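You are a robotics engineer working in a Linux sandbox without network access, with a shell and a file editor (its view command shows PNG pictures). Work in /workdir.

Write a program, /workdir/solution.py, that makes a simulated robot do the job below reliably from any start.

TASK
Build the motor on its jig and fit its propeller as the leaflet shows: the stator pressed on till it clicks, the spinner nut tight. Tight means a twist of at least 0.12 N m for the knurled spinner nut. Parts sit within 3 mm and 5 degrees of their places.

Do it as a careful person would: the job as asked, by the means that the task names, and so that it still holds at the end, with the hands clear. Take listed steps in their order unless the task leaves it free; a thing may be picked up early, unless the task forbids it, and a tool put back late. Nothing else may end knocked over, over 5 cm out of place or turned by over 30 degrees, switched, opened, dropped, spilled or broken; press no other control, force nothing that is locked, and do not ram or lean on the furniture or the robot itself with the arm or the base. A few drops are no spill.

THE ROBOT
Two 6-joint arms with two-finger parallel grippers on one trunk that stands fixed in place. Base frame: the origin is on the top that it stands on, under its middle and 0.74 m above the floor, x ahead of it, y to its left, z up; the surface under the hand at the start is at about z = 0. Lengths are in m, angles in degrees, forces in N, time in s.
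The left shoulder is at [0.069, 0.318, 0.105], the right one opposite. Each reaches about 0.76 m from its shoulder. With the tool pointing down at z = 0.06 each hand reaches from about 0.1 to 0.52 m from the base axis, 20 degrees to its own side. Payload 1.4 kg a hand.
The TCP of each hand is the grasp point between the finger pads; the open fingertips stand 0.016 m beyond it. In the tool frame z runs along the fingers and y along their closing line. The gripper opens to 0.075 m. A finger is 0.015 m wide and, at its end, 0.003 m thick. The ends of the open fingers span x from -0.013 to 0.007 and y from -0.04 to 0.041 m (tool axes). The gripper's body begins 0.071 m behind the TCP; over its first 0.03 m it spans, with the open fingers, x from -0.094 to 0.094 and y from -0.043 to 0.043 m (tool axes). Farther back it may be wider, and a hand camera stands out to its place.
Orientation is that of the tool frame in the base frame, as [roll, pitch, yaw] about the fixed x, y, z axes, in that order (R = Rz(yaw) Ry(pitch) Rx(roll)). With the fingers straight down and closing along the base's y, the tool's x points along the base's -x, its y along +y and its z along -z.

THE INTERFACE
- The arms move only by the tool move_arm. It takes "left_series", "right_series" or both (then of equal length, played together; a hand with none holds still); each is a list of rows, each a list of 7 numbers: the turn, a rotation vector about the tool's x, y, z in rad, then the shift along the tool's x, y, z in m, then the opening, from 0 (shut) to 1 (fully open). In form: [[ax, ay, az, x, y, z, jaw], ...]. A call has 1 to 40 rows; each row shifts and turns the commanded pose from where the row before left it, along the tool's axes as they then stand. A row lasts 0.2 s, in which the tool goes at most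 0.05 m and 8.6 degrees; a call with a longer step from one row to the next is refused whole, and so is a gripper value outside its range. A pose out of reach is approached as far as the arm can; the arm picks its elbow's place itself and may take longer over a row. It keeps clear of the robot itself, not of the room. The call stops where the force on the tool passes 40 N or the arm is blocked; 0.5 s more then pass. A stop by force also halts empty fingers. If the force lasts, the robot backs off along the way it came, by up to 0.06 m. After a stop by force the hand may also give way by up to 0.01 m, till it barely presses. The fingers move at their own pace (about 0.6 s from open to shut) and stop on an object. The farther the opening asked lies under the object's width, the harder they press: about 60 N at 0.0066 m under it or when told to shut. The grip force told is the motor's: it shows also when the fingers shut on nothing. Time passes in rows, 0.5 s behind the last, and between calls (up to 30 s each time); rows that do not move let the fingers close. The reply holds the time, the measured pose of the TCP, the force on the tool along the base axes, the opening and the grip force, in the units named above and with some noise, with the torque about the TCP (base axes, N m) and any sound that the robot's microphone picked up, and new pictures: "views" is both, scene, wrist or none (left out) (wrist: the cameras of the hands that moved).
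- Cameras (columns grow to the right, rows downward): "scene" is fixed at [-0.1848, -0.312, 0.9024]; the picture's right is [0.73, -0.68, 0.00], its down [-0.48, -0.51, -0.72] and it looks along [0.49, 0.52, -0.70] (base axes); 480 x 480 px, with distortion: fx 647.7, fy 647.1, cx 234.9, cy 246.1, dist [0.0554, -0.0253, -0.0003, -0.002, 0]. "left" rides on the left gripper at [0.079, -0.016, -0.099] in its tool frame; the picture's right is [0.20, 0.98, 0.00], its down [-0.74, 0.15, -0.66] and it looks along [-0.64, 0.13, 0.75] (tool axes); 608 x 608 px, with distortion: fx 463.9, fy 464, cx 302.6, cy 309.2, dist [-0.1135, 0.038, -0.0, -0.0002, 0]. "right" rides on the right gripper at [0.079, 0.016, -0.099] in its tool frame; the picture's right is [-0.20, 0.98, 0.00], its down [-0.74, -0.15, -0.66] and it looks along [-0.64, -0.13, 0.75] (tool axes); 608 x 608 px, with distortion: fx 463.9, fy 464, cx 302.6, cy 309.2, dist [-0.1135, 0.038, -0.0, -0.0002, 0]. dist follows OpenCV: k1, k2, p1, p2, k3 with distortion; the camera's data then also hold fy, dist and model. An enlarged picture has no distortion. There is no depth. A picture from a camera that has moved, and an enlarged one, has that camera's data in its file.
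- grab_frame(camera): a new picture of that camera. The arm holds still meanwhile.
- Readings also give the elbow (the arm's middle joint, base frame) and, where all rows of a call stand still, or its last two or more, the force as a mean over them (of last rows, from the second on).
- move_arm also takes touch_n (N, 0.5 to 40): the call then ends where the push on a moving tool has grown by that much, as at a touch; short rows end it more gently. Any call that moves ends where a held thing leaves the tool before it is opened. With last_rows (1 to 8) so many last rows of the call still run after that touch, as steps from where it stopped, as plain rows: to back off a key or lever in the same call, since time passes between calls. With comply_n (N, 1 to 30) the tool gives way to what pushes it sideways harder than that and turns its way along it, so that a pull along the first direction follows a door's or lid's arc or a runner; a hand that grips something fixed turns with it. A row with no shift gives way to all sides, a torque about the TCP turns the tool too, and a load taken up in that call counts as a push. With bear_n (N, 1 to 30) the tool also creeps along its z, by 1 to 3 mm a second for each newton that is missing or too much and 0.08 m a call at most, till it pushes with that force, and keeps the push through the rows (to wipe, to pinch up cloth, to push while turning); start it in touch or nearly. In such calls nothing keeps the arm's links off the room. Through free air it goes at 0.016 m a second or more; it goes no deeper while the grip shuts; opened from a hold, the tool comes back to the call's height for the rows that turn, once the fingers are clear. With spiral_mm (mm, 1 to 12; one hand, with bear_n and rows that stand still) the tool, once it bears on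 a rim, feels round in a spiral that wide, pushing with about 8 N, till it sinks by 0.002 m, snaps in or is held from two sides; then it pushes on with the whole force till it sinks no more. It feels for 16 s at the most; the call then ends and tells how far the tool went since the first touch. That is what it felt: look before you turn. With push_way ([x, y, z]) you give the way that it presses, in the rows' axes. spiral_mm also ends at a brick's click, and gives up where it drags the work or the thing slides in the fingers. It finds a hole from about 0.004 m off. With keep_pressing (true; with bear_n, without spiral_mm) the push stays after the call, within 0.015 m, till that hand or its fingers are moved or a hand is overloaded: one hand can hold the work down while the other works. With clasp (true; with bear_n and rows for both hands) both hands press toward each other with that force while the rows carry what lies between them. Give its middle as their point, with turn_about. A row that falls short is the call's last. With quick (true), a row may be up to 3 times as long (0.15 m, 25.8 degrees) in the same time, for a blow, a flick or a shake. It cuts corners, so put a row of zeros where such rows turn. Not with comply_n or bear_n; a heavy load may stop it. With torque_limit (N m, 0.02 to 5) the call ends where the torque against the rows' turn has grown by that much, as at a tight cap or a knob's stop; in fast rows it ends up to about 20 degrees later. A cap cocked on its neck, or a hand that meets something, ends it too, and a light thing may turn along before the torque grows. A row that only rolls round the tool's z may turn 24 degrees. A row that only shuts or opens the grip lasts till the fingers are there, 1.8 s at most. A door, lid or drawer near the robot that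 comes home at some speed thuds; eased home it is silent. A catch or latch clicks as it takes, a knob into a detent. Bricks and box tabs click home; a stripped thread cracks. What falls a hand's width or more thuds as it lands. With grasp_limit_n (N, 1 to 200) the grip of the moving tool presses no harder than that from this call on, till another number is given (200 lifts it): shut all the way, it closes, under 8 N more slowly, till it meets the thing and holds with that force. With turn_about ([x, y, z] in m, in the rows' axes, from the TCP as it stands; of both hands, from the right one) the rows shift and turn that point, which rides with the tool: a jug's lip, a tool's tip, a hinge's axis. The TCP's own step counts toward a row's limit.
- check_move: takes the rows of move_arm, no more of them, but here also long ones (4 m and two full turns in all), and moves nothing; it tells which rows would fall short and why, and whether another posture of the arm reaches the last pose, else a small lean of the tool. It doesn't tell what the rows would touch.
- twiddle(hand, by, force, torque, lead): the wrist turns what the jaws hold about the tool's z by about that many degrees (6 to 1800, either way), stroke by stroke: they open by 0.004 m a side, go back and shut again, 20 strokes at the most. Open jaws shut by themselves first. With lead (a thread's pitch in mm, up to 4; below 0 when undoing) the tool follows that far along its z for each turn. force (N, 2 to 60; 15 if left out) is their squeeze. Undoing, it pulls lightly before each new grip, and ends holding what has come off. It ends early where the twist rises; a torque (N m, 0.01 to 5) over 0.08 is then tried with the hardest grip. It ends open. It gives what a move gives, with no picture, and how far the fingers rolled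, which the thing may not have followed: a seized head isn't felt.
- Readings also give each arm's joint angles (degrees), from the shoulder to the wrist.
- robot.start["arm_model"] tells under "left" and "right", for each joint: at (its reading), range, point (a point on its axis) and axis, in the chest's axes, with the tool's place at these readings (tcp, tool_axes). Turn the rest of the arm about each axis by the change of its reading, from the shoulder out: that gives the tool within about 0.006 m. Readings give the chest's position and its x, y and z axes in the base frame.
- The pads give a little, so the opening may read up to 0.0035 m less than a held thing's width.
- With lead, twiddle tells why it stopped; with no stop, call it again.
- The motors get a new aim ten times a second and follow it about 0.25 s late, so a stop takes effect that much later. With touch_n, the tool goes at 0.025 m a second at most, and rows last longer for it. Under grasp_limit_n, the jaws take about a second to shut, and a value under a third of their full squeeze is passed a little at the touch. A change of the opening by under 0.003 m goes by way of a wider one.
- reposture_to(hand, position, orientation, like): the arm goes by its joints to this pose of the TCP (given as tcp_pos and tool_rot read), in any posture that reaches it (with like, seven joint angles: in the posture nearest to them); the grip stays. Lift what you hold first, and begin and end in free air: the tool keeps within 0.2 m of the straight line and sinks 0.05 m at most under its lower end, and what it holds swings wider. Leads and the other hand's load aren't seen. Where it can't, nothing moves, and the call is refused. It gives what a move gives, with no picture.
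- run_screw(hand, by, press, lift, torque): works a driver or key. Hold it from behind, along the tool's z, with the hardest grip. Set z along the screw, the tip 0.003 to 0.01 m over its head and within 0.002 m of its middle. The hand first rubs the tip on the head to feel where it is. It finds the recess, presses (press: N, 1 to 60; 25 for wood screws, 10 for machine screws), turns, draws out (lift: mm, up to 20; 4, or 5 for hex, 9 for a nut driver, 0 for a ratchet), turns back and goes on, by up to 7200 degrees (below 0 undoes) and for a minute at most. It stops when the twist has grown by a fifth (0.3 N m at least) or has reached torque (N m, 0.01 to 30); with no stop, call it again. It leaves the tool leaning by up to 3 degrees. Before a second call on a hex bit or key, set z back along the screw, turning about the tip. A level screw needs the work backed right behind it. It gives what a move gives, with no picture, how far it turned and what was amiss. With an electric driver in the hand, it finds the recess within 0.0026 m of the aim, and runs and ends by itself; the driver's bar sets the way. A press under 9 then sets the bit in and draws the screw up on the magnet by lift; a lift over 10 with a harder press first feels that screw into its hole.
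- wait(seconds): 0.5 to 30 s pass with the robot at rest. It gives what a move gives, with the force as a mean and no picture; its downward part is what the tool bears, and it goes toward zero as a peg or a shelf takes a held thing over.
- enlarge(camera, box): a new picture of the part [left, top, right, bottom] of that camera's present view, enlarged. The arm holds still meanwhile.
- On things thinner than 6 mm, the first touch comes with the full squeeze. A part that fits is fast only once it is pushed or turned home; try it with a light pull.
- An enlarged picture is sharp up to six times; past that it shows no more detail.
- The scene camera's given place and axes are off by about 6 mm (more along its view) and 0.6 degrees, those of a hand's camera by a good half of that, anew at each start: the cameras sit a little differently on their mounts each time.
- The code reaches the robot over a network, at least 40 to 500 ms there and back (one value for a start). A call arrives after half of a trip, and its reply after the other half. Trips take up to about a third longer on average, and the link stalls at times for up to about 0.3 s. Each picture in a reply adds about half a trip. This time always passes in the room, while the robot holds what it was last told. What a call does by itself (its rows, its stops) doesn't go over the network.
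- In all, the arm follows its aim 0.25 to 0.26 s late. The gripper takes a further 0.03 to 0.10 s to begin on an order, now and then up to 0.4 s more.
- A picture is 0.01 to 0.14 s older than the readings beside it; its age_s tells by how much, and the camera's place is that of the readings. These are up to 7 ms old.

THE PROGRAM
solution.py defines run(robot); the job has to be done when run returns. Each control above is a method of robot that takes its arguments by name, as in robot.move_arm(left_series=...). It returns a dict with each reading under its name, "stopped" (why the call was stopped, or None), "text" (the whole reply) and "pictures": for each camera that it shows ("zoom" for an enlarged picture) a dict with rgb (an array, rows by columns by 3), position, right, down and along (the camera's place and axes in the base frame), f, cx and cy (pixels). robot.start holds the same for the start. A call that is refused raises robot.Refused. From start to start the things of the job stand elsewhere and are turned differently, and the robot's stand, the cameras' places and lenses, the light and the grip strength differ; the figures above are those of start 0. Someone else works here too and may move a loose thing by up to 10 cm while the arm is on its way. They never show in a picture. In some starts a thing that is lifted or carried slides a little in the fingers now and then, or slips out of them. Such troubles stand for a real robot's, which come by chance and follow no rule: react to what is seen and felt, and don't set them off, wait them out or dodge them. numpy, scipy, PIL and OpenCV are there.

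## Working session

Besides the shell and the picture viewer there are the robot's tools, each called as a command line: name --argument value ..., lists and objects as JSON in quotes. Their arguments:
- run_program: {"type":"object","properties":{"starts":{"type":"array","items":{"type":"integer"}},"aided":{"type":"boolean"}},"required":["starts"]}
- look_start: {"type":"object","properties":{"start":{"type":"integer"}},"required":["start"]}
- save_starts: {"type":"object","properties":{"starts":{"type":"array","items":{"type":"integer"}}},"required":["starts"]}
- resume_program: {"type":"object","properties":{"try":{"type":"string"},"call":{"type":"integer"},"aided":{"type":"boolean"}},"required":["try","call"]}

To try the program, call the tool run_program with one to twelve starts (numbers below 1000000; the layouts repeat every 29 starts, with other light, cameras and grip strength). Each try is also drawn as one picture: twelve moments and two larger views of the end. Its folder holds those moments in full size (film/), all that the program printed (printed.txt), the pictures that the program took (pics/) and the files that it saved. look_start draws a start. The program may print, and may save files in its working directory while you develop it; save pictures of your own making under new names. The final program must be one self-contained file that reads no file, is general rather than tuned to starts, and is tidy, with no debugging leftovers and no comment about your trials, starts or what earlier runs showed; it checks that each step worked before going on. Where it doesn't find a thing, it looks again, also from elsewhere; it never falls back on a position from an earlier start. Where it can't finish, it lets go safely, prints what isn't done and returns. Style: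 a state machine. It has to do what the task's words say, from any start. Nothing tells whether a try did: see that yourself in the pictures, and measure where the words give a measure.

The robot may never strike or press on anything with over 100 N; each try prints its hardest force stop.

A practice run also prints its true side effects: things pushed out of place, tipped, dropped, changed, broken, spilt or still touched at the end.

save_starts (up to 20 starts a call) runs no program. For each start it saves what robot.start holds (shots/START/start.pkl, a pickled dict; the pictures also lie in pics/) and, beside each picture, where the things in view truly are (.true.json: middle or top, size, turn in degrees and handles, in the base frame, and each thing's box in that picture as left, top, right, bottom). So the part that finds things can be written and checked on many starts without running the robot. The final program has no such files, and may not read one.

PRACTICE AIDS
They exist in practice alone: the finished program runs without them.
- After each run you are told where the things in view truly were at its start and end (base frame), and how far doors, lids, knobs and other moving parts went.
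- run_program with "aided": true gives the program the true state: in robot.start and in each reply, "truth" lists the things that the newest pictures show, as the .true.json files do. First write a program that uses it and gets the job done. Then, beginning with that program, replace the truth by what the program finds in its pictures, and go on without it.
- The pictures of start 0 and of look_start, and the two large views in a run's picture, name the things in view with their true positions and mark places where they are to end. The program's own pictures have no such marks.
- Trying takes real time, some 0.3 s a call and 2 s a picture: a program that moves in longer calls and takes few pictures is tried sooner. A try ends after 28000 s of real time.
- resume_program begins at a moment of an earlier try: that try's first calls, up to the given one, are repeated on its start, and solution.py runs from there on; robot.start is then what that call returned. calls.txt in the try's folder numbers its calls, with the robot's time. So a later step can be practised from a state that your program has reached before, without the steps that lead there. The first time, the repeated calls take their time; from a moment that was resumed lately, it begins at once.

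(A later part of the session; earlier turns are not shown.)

```bash
cd /workdir && cat src/a_geom.py src/b_vision.py
```

```text
from enum import Enum, auto
from functools import cached_property, lru_cache, partial
from itertools import product

import cv2
import numpy as np
from scipy.optimize import least_squares
from scipy.spatial import ConvexHull
from scipy.spatial.transform import Rotation

MM = 1e-3
DEG = np.pi / 180
UP = np.array([0.0, 0.0, 1.0])


# ---------------------------------------------------------------- rigid poses

def pose(position=(0, 0, 0), rotation=None):
    out = np.eye(4)
    out[:3, 3] = position
    if rotation is not None:
        out[:3, :3] = rotation
    return out


def spin(vector):
    return cv2.Rodrigues(np.asarray(vector, float))[0]


def spin_vector(rotation):
    return Rotation.from_matrix(rotation).as_rotvec()


def upright(x, y, z, yaw=0.0):
    return pose((x, y, z), spin(UP * yaw))


def inverse(frame):
    return pose(-frame[:3, :3].T @ frame[:3, 3], frame[:3, :3].T)


def carry(frame, points):
    return np.asarray(points, float) @ frame[:3, :3].T + frame[:3, 3]


def shifted(frame, offset):
    return pose(frame[:3, 3] + offset, frame[:3, :3])


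def unit(vector):
    return vector / (np.linalg.norm(vector, axis=-1, keepdims=True) + 1e-12)


def turn_between(a, b):
    axis = np.cross(a, b)
    return spin(unit(axis) * np.arctan2(np.linalg.norm(axis), np.dot(a, b)))


def wrap(angle, period=2 * np.pi):
    return (angle + period / 2) % period - period / 2


def heading(frame):
    return np.arctan2(frame[1, 0], frame[0, 0])


def tilt_of(frame):
    return np.arccos(np.clip(frame[2, 2], -1, 1))


def apart(a, b):
    """The distance between points as seen from above."""
    return np.linalg.norm(a[..., :2] - b[..., :2], axis=-1)


def level_way(angle):
    return np.array([np.cos(angle), np.sin(angle), 0.0])


def swung(frame, centre, turn):
    """The frame, turned about a point by a rotation vector."""
    return pose(centre, spin(turn)) @ shifted(frame, -centre)


def distance_to_line(points, start, end):
    along = np.clip((points - start) @ (end - start) / ((end - start) @ (end - start)), 0, 1)
    return np.linalg.norm(points - start - along[:, None] * (end - start), axis=1)


def fingers_down(yaw, lean=0.0):
    """Tool axes with the camera facing along yaw and the fingers leaning that way."""
    return spin(UP * yaw) @ spin((0, -lean, 0)) @ np.diag([-1.0, 1.0, -1.0])


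# ---------------------------------------------------------------- kinematics

UPPER_ARM, FOREARM, FOREARM_BEND = 0.264, 0.25224, 13.76 * DEG
SHOULDER_OUT, WRIST_LINK, HAND_LENGTH, FINGER_OFFSET = 0.02, 0.074, 0.1663, 0.044
JOINT_LOW = np.array([-148, -88, 2, -88, -88, -118]) * DEG
JOINT_HIGH = np.array([148, 118, 150, 88, 88, 118]) * DEG


def to_polar(base, tool):
    """Azimuth, radius and height of the wrist about the arm's base; pitch, swing and roll."""
    x, z = tool[:3, 0], tool[:3, 2]
    wrist = tool[:3, 3] - FINGER_OFFSET * x - HAND_LENGTH * z - base
    azimuth = np.arctan2(wrist[1], wrist[0])
    out = np.array([np.cos(azimuth), np.sin(azimuth), 0.0])
    swing = np.arcsin(np.clip(z[1] * out[0] - z[0] * out[1], -1, 1))
    pitch = np.arctan2(z @ out, z[2]) % (2 * np.pi)
    rest = np.cos(pitch) * out - np.sin(pitch) * UP
    roll = np.arctan2(np.linalg.det([z, rest, x]), x @ rest)
    return np.array([azimuth, np.hypot(wrist[0], wrist[1]), wrist[2], pitch, swing, roll])


def from_polar(base, polar):
    azimuth, radius, height, pitch, swing, roll = polar
    axes = spin(UP * azimuth) @ spin((0, pitch, 0)) @ spin((-swing, 0, 0)) @ spin(UP * roll)
    wrist = base + (radius * np.cos(azimuth), radius * np.sin(azimuth), height)
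    return pose(wrist + FINGER_OFFSET * axes[:, 0] + HAND_LENGTH * axes[:, 2], axes)


def polar_joints(polar):
    """Joint angles of a polar pose, and how much farther the arm could stretch."""
    azimuth, radius, height, pitch, swing, roll = polar
    out = radius - SHOULDER_OUT - WRIST_LINK * np.sin(pitch)
    up = height - WRIST_LINK * np.cos(pitch)
    span = np.hypot(out, up)
    bend = np.arccos(np.clip((span ** 2 - UPPER_ARM ** 2 - FOREARM ** 2) / (2 * UPPER_ARM * FOREARM), -1, 1))
    shoulder = np.arctan2(out, up) - np.arctan2(FOREARM * np.sin(bend), UPPER_ARM + FOREARM * np.cos(bend))
    elbow = bend + FOREARM_BEND
    return np.array([azimuth, shoulder, elbow, pitch - shoulder - elbow, swing, roll]), UPPER_ARM + FOREARM - span


def joints_polar(joints):
    azimuth, shoulder, elbow, wrist, swing, roll = joints
    forearm, pitch = shoulder + elbow - FOREARM_BEND, shoulder + elbow + wrist
    radius = SHOULDER_OUT + UPPER_ARM * np.sin(shoulder) + FOREARM * np.sin(forearm) + WRIST_LINK * np.sin(pitch)
    height = UPPER_ARM * np.cos(shoulder) + FOREARM * np.cos(forearm) + WRIST_LINK * np.cos(pitch)
    return np.array([azimuth, radius, height, pitch, swing, roll])


def polar_slack(polar):
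    """Room to the nearest limit, counted in degrees or in millimetres of stretch."""
    joints, stretch = polar_joints(polar + (0, 0, 0.012, 0, 0, 0))
    return min(np.min(joints - JOINT_LOW) / DEG, np.min(JOINT_HIGH - joints) / DEG, stretch / MM)


# ---------------------------------------------------------------- pictures

CHANNELS = np.float32([[0.0, 0.0, 0.0], [1 / 3, 1 / 3, 1 / 3], [1.0, -1.0, 0.0], [0.5, 0.5, -1.0]])
ANY, LIGHT, WARM, YELLOW = 0, 1, 2, 3
BOTH, NEAR, FAR = 0, 1, -1
BINS = 16

# Ranges of redness, blueness and brightness, as logarithms and compared with the bench's mat.
PAINTS = dict(
    mat=((-0.09, 0.09), (-0.05, 0.05), (-0.8, 0.55)),
    cream=((0.17, 0.42), (-0.16, 0.0), (-0.45, 0.9)),
    backdrop=((-0.09, 0.42), (-0.16, 0.05), (-0.6, 0.9)),
    steel=((0.11, 0.34), (-0.01, 0.12), (-1.0, 0.7)),
    black=((0.11, 0.38), (-0.04, 0.13), (-2.2, -0.4)),
    teal=((-1.2, -0.14), (-0.06, 0.14), (-1.6, 0.1)),
    seal=((0.38, 1.2), (-0.1, 0.08), (-1.3, 0.2)),
    red=((0.9, 2.6), (-0.3, 0.12), (-1.7, 0.1)),
    brass=((0.15, 0.58), (-1.2, -0.16), (-1.2, 0.4)),
    copper=((0.45, 1.3), (-0.9, -0.12), (-1.4, 0.2)))


class View:
    """A picture with its lens, placed by frame in whatever frame the caller works in."""

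    def __init__(self, picture, frame=None):
        self.rgb = np.asarray(picture['rgb'])
        self.size = self.rgb.shape[0]
        self.focal = np.array([picture['f'], picture.get('fy', picture['f'])], float)
        self.centre = np.array([picture['cx'], picture['cy']], float) - 0.5
        self.dist = np.asarray(picture.get('dist', np.zeros(5)), float)
        if frame is None:
            axes = np.stack([picture['right'], picture['down'], picture['along']], axis=1)
            frame = pose(picture['position'], Rotation.from_matrix(axes).as_matrix())
        self.frame = frame
        self.smooth = cv2.GaussianBlur(self.rgb.astype(np.float32), (0, 0), 0.9)
        self.maps, self.paints = {}, {}

    @property
    def eye(self):
        return self.frame[:3, 3]

    def project(self, points):
        local = (points - self.eye) @ self.frame[:3, :3]
        flat = np.clip(local[..., :2] / np.maximum(local[..., 2:], 1e-3), -3, 3)
        if self.dist.any():
            k1, k2, p1, p2 = self.dist[:4]
            x, y = flat[..., :1], flat[..., 1:]
            r2 = np.minimum(x * x + y * y, 1.2)
            flat = flat * (1 + r2 * (k1 + k2 * r2) + 2 * p1 * y + 2 * p2 * x) + r2 * np.array([p2, p1])
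        return flat * self.focal + self.centre

    def rays(self, pixels):
        flat = (np.asarray(pixels, float) - self.centre) / self.focal
        flat = cv2.undistortPoints(flat.reshape(-1, 1, 2), np.eye(3), self.dist).reshape(flat.shape)
        return np.concatenate([flat, np.ones(flat.shape[:-1] + (1,))], -1) @ self.frame[:3, :3].T

    def on_plane(self, pixels, height):
        rays = self.rays(pixels)
        return self.eye + rays * ((height - self.eye[2]) / np.minimum(rays[..., 2:], -1e-3))

    def scale(self, point):
        """Pixels per metre at that point."""
        return self.focal[0] / max((point - self.eye) @ self.frame[:3, 2], 0.02)

    def shows(self, pixels, margin=2):
        return np.all((pixels >= margin) & (pixels <= self.size - 1 - margin), axis=-1)

    def colours(self, pixels):
        grid = np.float32(pixels).reshape(-1, pixels.shape[-2], 2)
        out = cv2.remap(self.smooth, grid, None, cv2.INTER_LINEAR, borderMode=cv2.BORDER_REPLICATE)
        return out.reshape(pixels.shape[:-1] + (3,))

    def paint(self, name):
        """Which pixels have that paint."""
        if not self.paints:
            level = np.log(self.smooth + 8)
            tones = np.dstack([level[..., 0] - level[..., 1], level[..., 2] - level[..., 1], level.mean(2)])
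            sample = tones[::4, ::4].reshape(-1, 3)
            sample = sample[(sample[:, 0] < -0.13) & (sample[:, 2] > 3.8)]
            mat = np.median(sample, axis=0) if len(sample) > 500 else np.full(3, 9.0)
            for paint, ranges in PAINTS.items():
                self.paints[paint] = cv2.inRange(tones, *(mat + np.transpose(ranges))) > 0
        return self.paints[name]

    def in_plain_sight(self, screens, border=8):
        """Which pixels look past the screens, with a border of so many pixels."""
        ticks = np.arange(self.size // 4) * 4 + 1.5
        far = self.eye + self.rays(np.dstack(np.meshgrid(ticks, ticks)).reshape(-1, 2))
        hidden = np.uint8(hidden_by(screens, far, self.eye)).reshape(len(ticks), -1)
        hidden = cv2.dilate(hidden, np.ones((2 * (border // 4) + 1,) * 2, np.uint8))
        return cv2.resize(hidden, (self.size, self.size), interpolation=cv2.INTER_NEAREST) == 0

    def sample(self, mask, pixels):
        cells = np.clip(np.rint(pixels).astype(int), 0, self.size - 1)
        return mask[cells[..., 1], cells[..., 0]] & self.shows(pixels)

    def edge_maps(self, shrink):
        """For each channel and direction, how clearly an edge runs through each pixel."""
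        if shrink not in self.maps:
            size = self.size // shrink
            small = cv2.resize(self.smooth[:size * shrink, :size * shrink], (size, size), interpolation=cv2.INTER_AREA)
            level = cv2.blur(small.mean(2), (5, 5)) + 25
            gx, gy = (cv2.Sobel(small, cv2.CV_32F, *way, scale=0.25) / level[..., None] for way in ((1, 0), (0, 1)))
            maps = np.zeros((len(CHANNELS), BINS, size, size), np.uint8)
            for k in range(BINS // 2):
                c, s = np.cos(2 * np.pi * k / BINS), np.sin(2 * np.pi * k / BINS)
                across, along = np.float32(c) * gx + np.float32(s) * gy, np.float32(c) * gy - np.float32(s) * gx
                for channel in range(len(CHANNELS)):
                    step, slant = response(across, channel), np.abs(response(along, channel))
                    for index, signed in ((k, step), (k + BINS // 2, step if channel == ANY else -step)):
                        clear = np.maximum(signed - 1.5 * slant, 0)
                        maps[channel, index] = 255 * clear / (clear + 0.05)
            self.maps[shrink] = maps
        return self.maps[shrink]


def response(change, channel):
    if channel == ANY:
        return np.sqrt(np.einsum('...i,...i->...', change, change) / 2)
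    return change @ CHANNELS[channel]


# ---------------------------------------------------------------- shapes

class Barrel:
    """An upright solid or hollow cylinder that hides what lies behind it."""

    def __init__(self, outer, bottom, top, inner=0.0, at=(0.0, 0.0)):
        self.outer, self.bottom, self.top, self.inner = outer * MM, bottom * MM, top * MM, inner * MM
        self.at = np.array([*at, 0.0]) * MM

    def hides(self, points, eye):
        start, way = points - self.at, eye - points
        rise = np.where(np.abs(way[:, 2]) < 1e-9, 1e-9, way[:, 2])
        cuts = np.sort([(self.bottom - start[:, 2]) / rise, (self.top - start[:, 2]) / rise], axis=0)
        first, last = np.maximum(cuts[0], 0), np.minimum(cuts[1], 1)
        start, way = start[:, :2], way[:, :2]
        nearest = np.clip(-(start * way).sum(1) / ((way * way).sum(1) + 1e-12), first, last)
        radii = [np.linalg.norm(start + way * t[:, None], axis=1) for t in (nearest, first, last)]
        return (last > first) & (radii[0] < self.outer) & (np.maximum(radii[1], radii[2]) > self.inner)

    def gap(self, points):
        """About how far each point is from it; below zero inside."""
        aside = np.hypot(points[..., 0] - self.at[0], points[..., 1] - self.at[1]) - self.outer
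        return np.maximum(aside, points[..., 2] - self.top)


class Hull:
    """A convex solid that hides what lies behind it."""

    def __init__(self, corners):
        self.planes = np.unique(np.round(ConvexHull(np.asarray(corners, float) * MM).equations, 7), axis=0)

    def hides(self, points, eye):
        height = points @ self.planes[:, :3].T + self.planes[:, 3]
        rate = (eye - points) @ self.planes[:, :3].T
        cut = -height / np.where(np.abs(rate) < 1e-12, 1e-12, rate)
        return np.where(rate < 0, cut, 0).max(1).clip(0) < np.where(rate >= 0, cut, 1).min(1).clip(None, 1)

    def gap(self, points):
        return (points @ self.planes[:, :3].T + self.planes[:, 3]).max(-1)


class Raised:
    """The solids of a shape, raised by some millimetres."""

    def __init__(self, shape, lift):
        self.shape, self.lift = shape, UP * lift * MM

    def hides(self, points, eye):
        return self.shape.hides(points - self.lift, eye - self.lift)


def block(xs, ys, zs):
    return Hull([(x, y, z) for x in xs for y in ys for z in zs])


def ring(radius, height, count, phase=0):
    angle = phase * DEG + np.arange(count) * 2 * np.pi / count
    return np.stack([radius * np.cos(angle), radius * np.sin(angle), height + 0 * angle], axis=1)


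class Shape:
    """The edges, solids and coloured faces of a thing. It is built in millimetres.

    An edge's channel names what is stronger on its inner side; below zero, on its outer side.
    An edge marked NEAR or FAR counts only where its outer side faces toward or away from the eye.
    """

    def __init__(self, pitch, symmetry=0.0):
        self.pitch, self.symmetry = pitch, symmetry
        self.edges, self.flanks, self.solids, self.faces = [], [], [], []

    def edge(self, points, tangents, outward, channel, weight, side=BOTH):
        rows = np.broadcast_arrays(points * MM, tangents, outward, np.array([[channel, weight, side]]))
        self.edges.append(np.concatenate(rows, axis=1))
        return self

    def circle(self, radius, height, channel=ANY, at=(0.0, 0.0), arc=(0, 360), weight=1.0, side=BOTH):
        span = (arc[1] - arc[0]) * DEG
        count = int(max(radius * span / self.pitch, 2 * span))
        angle = arc[0] * DEG + span * (np.arange(count) + 0.5) / count
        outward = np.stack([np.cos(angle), np.sin(angle), 0 * angle], axis=1)
        return self.edge(outward * radius + (*at, height), np.cross(UP, outward), outward, channel, weight, side)

    def line(self, start, end, channel=ANY, outward=None, weight=1.0, side=BOTH):
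        start, end = np.array(start, float), np.array(end, float)
        count = int(max(np.linalg.norm(end - start) / self.pitch, 2))
        points = start + (end - start) * ((np.arange(count) + 0.5) / count)[:, None]
        tangent = unit(end - start)
        outward = np.cross(tangent, UP) if outward is None else outward
        return self.edge(points, tangent, outward, channel, weight, side)

    def outline(self, corners, height, channel=ANY, weight=1.0, side=BOTH):
        for start, end in zip(corners, [*corners[1:], corners[0]]):
            self.line((*start, height), (*end, height), channel, weight=weight, side=side)
        return self

    def flank(self, low, high, channel=ANY, at=(0.0, 0.0), weight=1.0):
        """The two sides of a cone or cylinder between two (radius, height) pairs."""
        self.flanks.append((np.array([low, high]) * MM, np.array([*at, 0.0]) * MM, channel, weight))
        return self

    def solid(self, *solids):
        self.solids += solids
        return self

    def band(self, paint, share, radius, height):
        """At least that share of a circle about its axis has the paint."""
        self.faces.append((paint, share, ring(radius, height, 10) * MM, False))
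        return self

    def patches(self, paint, share, points):
        """At least that share of the points, which turn with the thing, have the paint."""
        self.faces.append((paint, share, np.array(points) * MM, True))
        return self

    def include(self, other, lift):
        """Take over the edges and solids of another shape, raised by lift."""
        self.edges += [rows + np.eye(12)[2] * lift * MM for rows in other.edges]
        self.flanks += [(ends + (0, lift * MM), *rest) for ends, *rest in other.flanks]
        return self.solid(Raised(other, lift))

    @cached_property
    def radius(self):
        return max(np.hypot(rows[:, 0], rows[:, 1]).max() for rows in self.edges)

    @cached_property
    def turns(self):
        """Turns about its axis that make it look different."""
        step = min(4 * MM / self.radius, 6 * DEG)
        return np.linspace(0, self.symmetry * DEG, max(int(self.symmetry * DEG / step), 1), endpoint=False)

    def hides(self, points, eye):
        hidden = np.zeros(len(points), bool)
        for solid in self.solids:
            hidden |= solid.hides(points, eye)
        return hidden

    def edges_from(self, eye):
        """Rows of point, tangent, outward way, channel and weight, with the flanks as seen from eye."""
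        rows = list(self.edges)
        for ((r0, z0), (r1, z1)), at, channel, weight in self.flanks:
            offset = eye - at
            apart = (r0 + (r1 - r0) * (offset[2] - z0) / (z1 - z0)) / max(np.hypot(offset[0], offset[1]), 1e-6)
            if abs(apart) < 0.95:
                count = int(max((z1 - z0) / MM / self.pitch, 2))
                along = ((np.arange(count) + 0.5) / count)[:, None]
                for angle in np.arctan2(offset[1], offset[0]) + np.arccos(apart) * np.array([-1, 1]):
                    outward = np.array([np.cos(angle), np.sin(angle), 0.0])
                    start, end = at + outward * r0 + UP * z0, at + outward * r1 + UP * z1
                    parts = start + (end - start) * along, unit(end - start), outward, np.array([channel, weight, BOTH])
                    rows.append(np.concatenate(np.broadcast_arrays(*parts), axis=1))
        rows = np.concatenate(rows)
        return rows[rows[:, 11] * (unit(eye - rows[:, :3]) * rows[:, 6:9]).sum(1) >= 0]


def hidden_by(screens, points, eye):
    """Which points are out of sight behind the (shape, frame) pairs."""
    hidden = np.zeros(len(points), bool)
    for shape, frame in screens:
        back = inverse(frame)
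        hidden |= shape.hides(carry(back, points), carry(back, eye))
    return hidden


class Trace:
    """The edge points of a shape that a view should show, and how they lie in the picture."""

    def __init__(self, view, shape, frame, screens=(), margin=3):
        rows = shape.edges_from(carry(inverse(frame), view.eye))
        points = carry(frame, rows[:, :3])
        pixels = view.project(points)
        lifted = points + 0.4 * MM * unit(view.eye - points)
        facing = ~hidden_by([(shape, frame)], lifted, view.eye)
        keep = facing & view.shows(pixels, margin) & ~hidden_by(screens, lifted, view.eye)
        self.share = rows[keep, 10].sum() / max(rows[facing, 10].sum(), 1e-6)
        rows, self.points, self.pixels = rows[keep], points[keep], pixels[keep]
        self.local, self.channel, self.weight = rows[:, :3], rows[:, 9].astype(int), rows[:, 10]
        self.along = unit(view.project(self.points + 1e-5 * rows[:, 3:6] @ frame[:3, :3].T) - self.pixels)
        outward = view.project(self.points + 1e-5 * rows[:, 6:9] @ frame[:3, :3].T) - self.pixels
        normal = self.along[:, ::-1] * (1, -1)
        flip = ((normal * outward).sum(1) > 0) == (self.channel >= 0)
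        self.normal = np.where(flip[:, None], -normal, normal)
        self.channel = np.abs(self.channel)

    def search(self, view, reach):
        """Offset in pixels along each normal to the likeliest edge within reach, and its clearness."""
        stride = max(1.0, reach / 10)
        steps = np.arange(-np.ceil(reach / stride) - 2, np.ceil(reach / stride) + 3) * stride
        line = self.pixels[:, None] + self.normal[:, None] * steps[None, :, None]
        profile = sum(view.colours(line + side * self.along[:, None]) for side in (-1.5, 0, 1.5)) / 3
        change = (profile[:, 2:] - profile[:, :-2]) / (profile.mean((1, 2)) + 25)[:, None, None]
        strength = np.zeros(change.shape[:2])
        for channel in np.unique(self.channel):
            strength[self.channel == channel] = response(change[self.channel == channel], channel)
        before, middle, after = strength[:, :-2], strength[:, 1:-1], strength[:, 2:]
        peak = (middle >= before) & (middle > after) & (middle > 0.012)
        offsets = steps[2:-2] + stride * 0.5 * (after - before) / np.maximum(2 * middle - before - after, 1e-6)
        clear = np.where(peak, middle / (np.abs(middle) + 0.05), 0)
        best = (clear * np.exp(-0.5 * (np.clip(offsets / reach, -9, 9) / 0.7) ** 2)).argmax(1)
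        rows = np.arange(len(best))
        return np.where(peak[rows, best], offsets[rows, best], 0), clear[rows, best]


def scan(view, shape, frames, offsets, screens=(), grain=1.0 * MM, count=1):
    """Try each frame at each offset against the picture's edges; gives the best few that lie apart."""
    shrink = int(np.clip(round(grain * view.scale(frames[0][:3, 3])), 1, 16))
    maps, table = view.edge_maps(shrink), np.zeros((len(frames), len(offsets)))
    for row, frame in zip(table, frames):
        trace = Trace(view, shape, frame, screens, margin=-20)
        if len(trace.points) < 12:
            continue
        pick = np.unique(np.linspace(0, len(trace.points) - 1, 140).astype(int))
        way = np.round(np.arctan2(trace.normal[pick, 1], trace.normal[pick, 0]) * BINS / (2 * np.pi)).astype(int) % BINS
        pixels = view.project(np.float32(trace.points[pick][None] + offsets[:, None]))
        cells = np.clip(((pixels + 0.5) / shrink).astype(int), 0, maps.shape[-1] - 1)
        found = maps[trace.channel[pick], way, cells[..., 1], cells[..., 0]] * view.shows(pixels)
        row[:] = found @ trace.weight[pick] / (255 * trace.weight[pick].sum())
    best, spots = [], view.project(frames[0][:3, 3] + offsets)
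    for _ in range(count):
        row, column = np.unravel_index(table.argmax(), table.shape)
        best.append(shifted(frames[row], offsets[column]))
        table[row, np.linalg.norm(spots - spots[column], axis=1) < 1.6 * shrink] = 0
    return best


def lattice(reach, step, heights=(0.0,)):
    ticks = np.arange(-np.ceil(reach / step), np.ceil(reach / step) + 1) * step
    return np.array([(x, y, z) for x in ticks for y in ticks for z in heights if np.hypot(x, y) <= reach + step])


def nudged(frame, step):
    return pose(frame[:3, 3] + step[:3], spin(step[3:]) @ frame[:3, :3])


def fit(views, shape, frame, slack, screens=(), reach=1.5 * MM, prior=None):
    """Move frame till the shape's edges lie on the pictures' edges.

    slack is how far it is expected to differ from prior: three shifts and three turns.
    Gives the frame, how well its visible edges were found (0 to 1), and the share that is visible.
    """
    prior = frame if prior is None else prior
    stiffness = 1 / np.asarray(slack, float) ** 2
    support = share = 0.0
    for shrink in (1.0, 1.0, 0.7, 0.5, 0.35, 0.25, 0.2):
        rows = []
        for view in views:
            trace = Trace(view, shape, frame, screens)
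            if len(trace.points) >= 8:
                span = max(reach * shrink * view.scale(frame[:3, 3]), 2.5)
                offsets, clear = trace.search(view, span)
                rows.append((view, trace, trace.pixels + trace.normal * offsets[:, None], clear, span))
        if not rows:
            return frame, 0.0, 0.0
        for _ in range(3):
            drift = np.concatenate([frame[:3, 3] - prior[:3, 3], spin_vector(frame[:3, :3] @ prior[:3, :3].T)])
            normal, pull, found = np.diag(stiffness), -stiffness * drift, []
            for view, trace, targets, clear, span in rows:
                points = carry(frame, trace.local)
                pixels = view.project(points)
                miss = ((targets - pixels) * trace.normal).sum(1)
                slope = ((view.project(points + 1e-5 * np.eye(3)[:, None]) - pixels) * trace.normal).sum(2).T / 1e-5
                slope = np.concatenate([slope, np.cross(points - frame[:3, 3], slope)], axis=1)
                weight = trace.weight * clear / (1 + (miss / (0.3 * span)) ** 2) ** 2
                weight = weight * min(1.0, 60 / len(miss)) / (0.25 * span) ** 2
                normal, pull = normal + (slope.T * weight) @ slope, pull + (slope.T * weight) @ miss
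                close = np.exp(-0.5 * (miss / max(0.15 * MM * view.scale(frame[:3, 3]), 0.8)) ** 2)
                found.append(np.average(close * np.minimum(2 * clear, 1), weights=trace.weight))
            frame = nudged(frame, np.linalg.solve(normal, pull))
        support, share = float(np.mean(found)), max(row[1].share for row in rows)
    return frame, support, share


def clearest(fits):
    return max(fits, key=lambda found: found[1])


def locate(view, shape, guesses, spread, slack, screens=()):
    """Search for the shape within spread of the guessed frames, then fit it."""
    origin = guesses[0][:3, 3]
    grain = float(np.clip(shape.radius / 25, spread / 16, max(spread / 16, 1.5 * MM)))
    rung = grain * np.linalg.norm(view.eye - origin) / shape.radius
    line, offsets = unit(view.eye - origin), lattice(spread, grain)
    if line[2] < 0.45:
        offsets = offsets @ turn_between(UP, line).T
    depths = np.outer(np.arange(-round(slack[2] / rung), round(slack[2] / rung) + 1) * rung, line)
    count = 3 if len(depths) == 1 else 2 if len(depths) == 3 else 1
    starts = [start for depth in depths for start in scan(view, shape, guesses, offsets + depth, screens, grain, count)]
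    return clearest(fit([view], shape, start, slack, screens, 1.5 * grain) for start in starts)


def locate_leaning(view, shape, guess, pivot, lean, spread, slack, screens=()):
    """Search for a shape that leans that far to any side, about a pivot that high on its axis."""
    middle = carry(guess, (0, 0, pivot))
    flat = upright(*middle - UP * pivot, heading(guess))
    guesses = [swung(flat, middle, level_way(way * DEG) * lean) for way in range(0, 360, 30)]
    return locate(view, shape, guesses, spread, (*slack[:3], 0.2, 0.2, slack[5]), screens)


def spot(view, shape, level, plain, farthest, count=3):
    """Frames on that level where the plain part of the picture has the shape's paints, the likeliest first."""
    paint, _, points, _ = shape.faces[0]
    stride, top = 2 if shape.radius < 0.03 else 3, UP * points[0, 2]
    busy = cv2.blur(np.float32(view.paint(paint) & plain), (31, 31)) > 0.015
    if not busy[::stride, ::stride].any():
        return []
    origins = view.on_plane(np.argwhere(busy[::stride, ::stride])[:, ::-1] * stride, level + top[2]) - top
    origins = origins[np.linalg.norm(origins - view.eye, axis=1) < farthest]
    yaws, scores, turned_yet = np.zeros(len(origins)), np.zeros(len(origins)), False
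    for paint, least, points, turning in shape.faces:
        if turning and not turned_yet:
            yaws, turned_yet = np.tile(shape.turns, len(origins)), True
            origins, scores = np.repeat(origins, len(shape.turns), axis=0), np.repeat(scores, len(shape.turns))
        flat = np.exp(1j * yaws)[:, None] * (points[:, 0] + 1j * points[:, 1])
        pixels = view.project(origins[:, None] + np.dstack([flat.real, flat.imag, 0 * flat.real + points[:, 2]]))
        share = view.sample(view.paint(paint) & plain, pixels).sum(1) / np.maximum(view.sample(plain, pixels).sum(1), 0.7 * len(points))
        origins, yaws, scores = (values[share >= least] for values in (origins, yaws, scores + share))
    found = []
    while len(origins) and len(found) < count:
        apart = np.linalg.norm(origins - origins[scores.argmax()], axis=1)
        best = (apart < 0.004) & (scores > scores.max() - 0.05)
        found.append(upright(*origins[best].mean(0), yaws[scores.argmax()]))
        origins, yaws, scores = (values[apart > min(shape.radius, 0.03) + 0.005] for values in (origins, yaws, scores))
    return found
```

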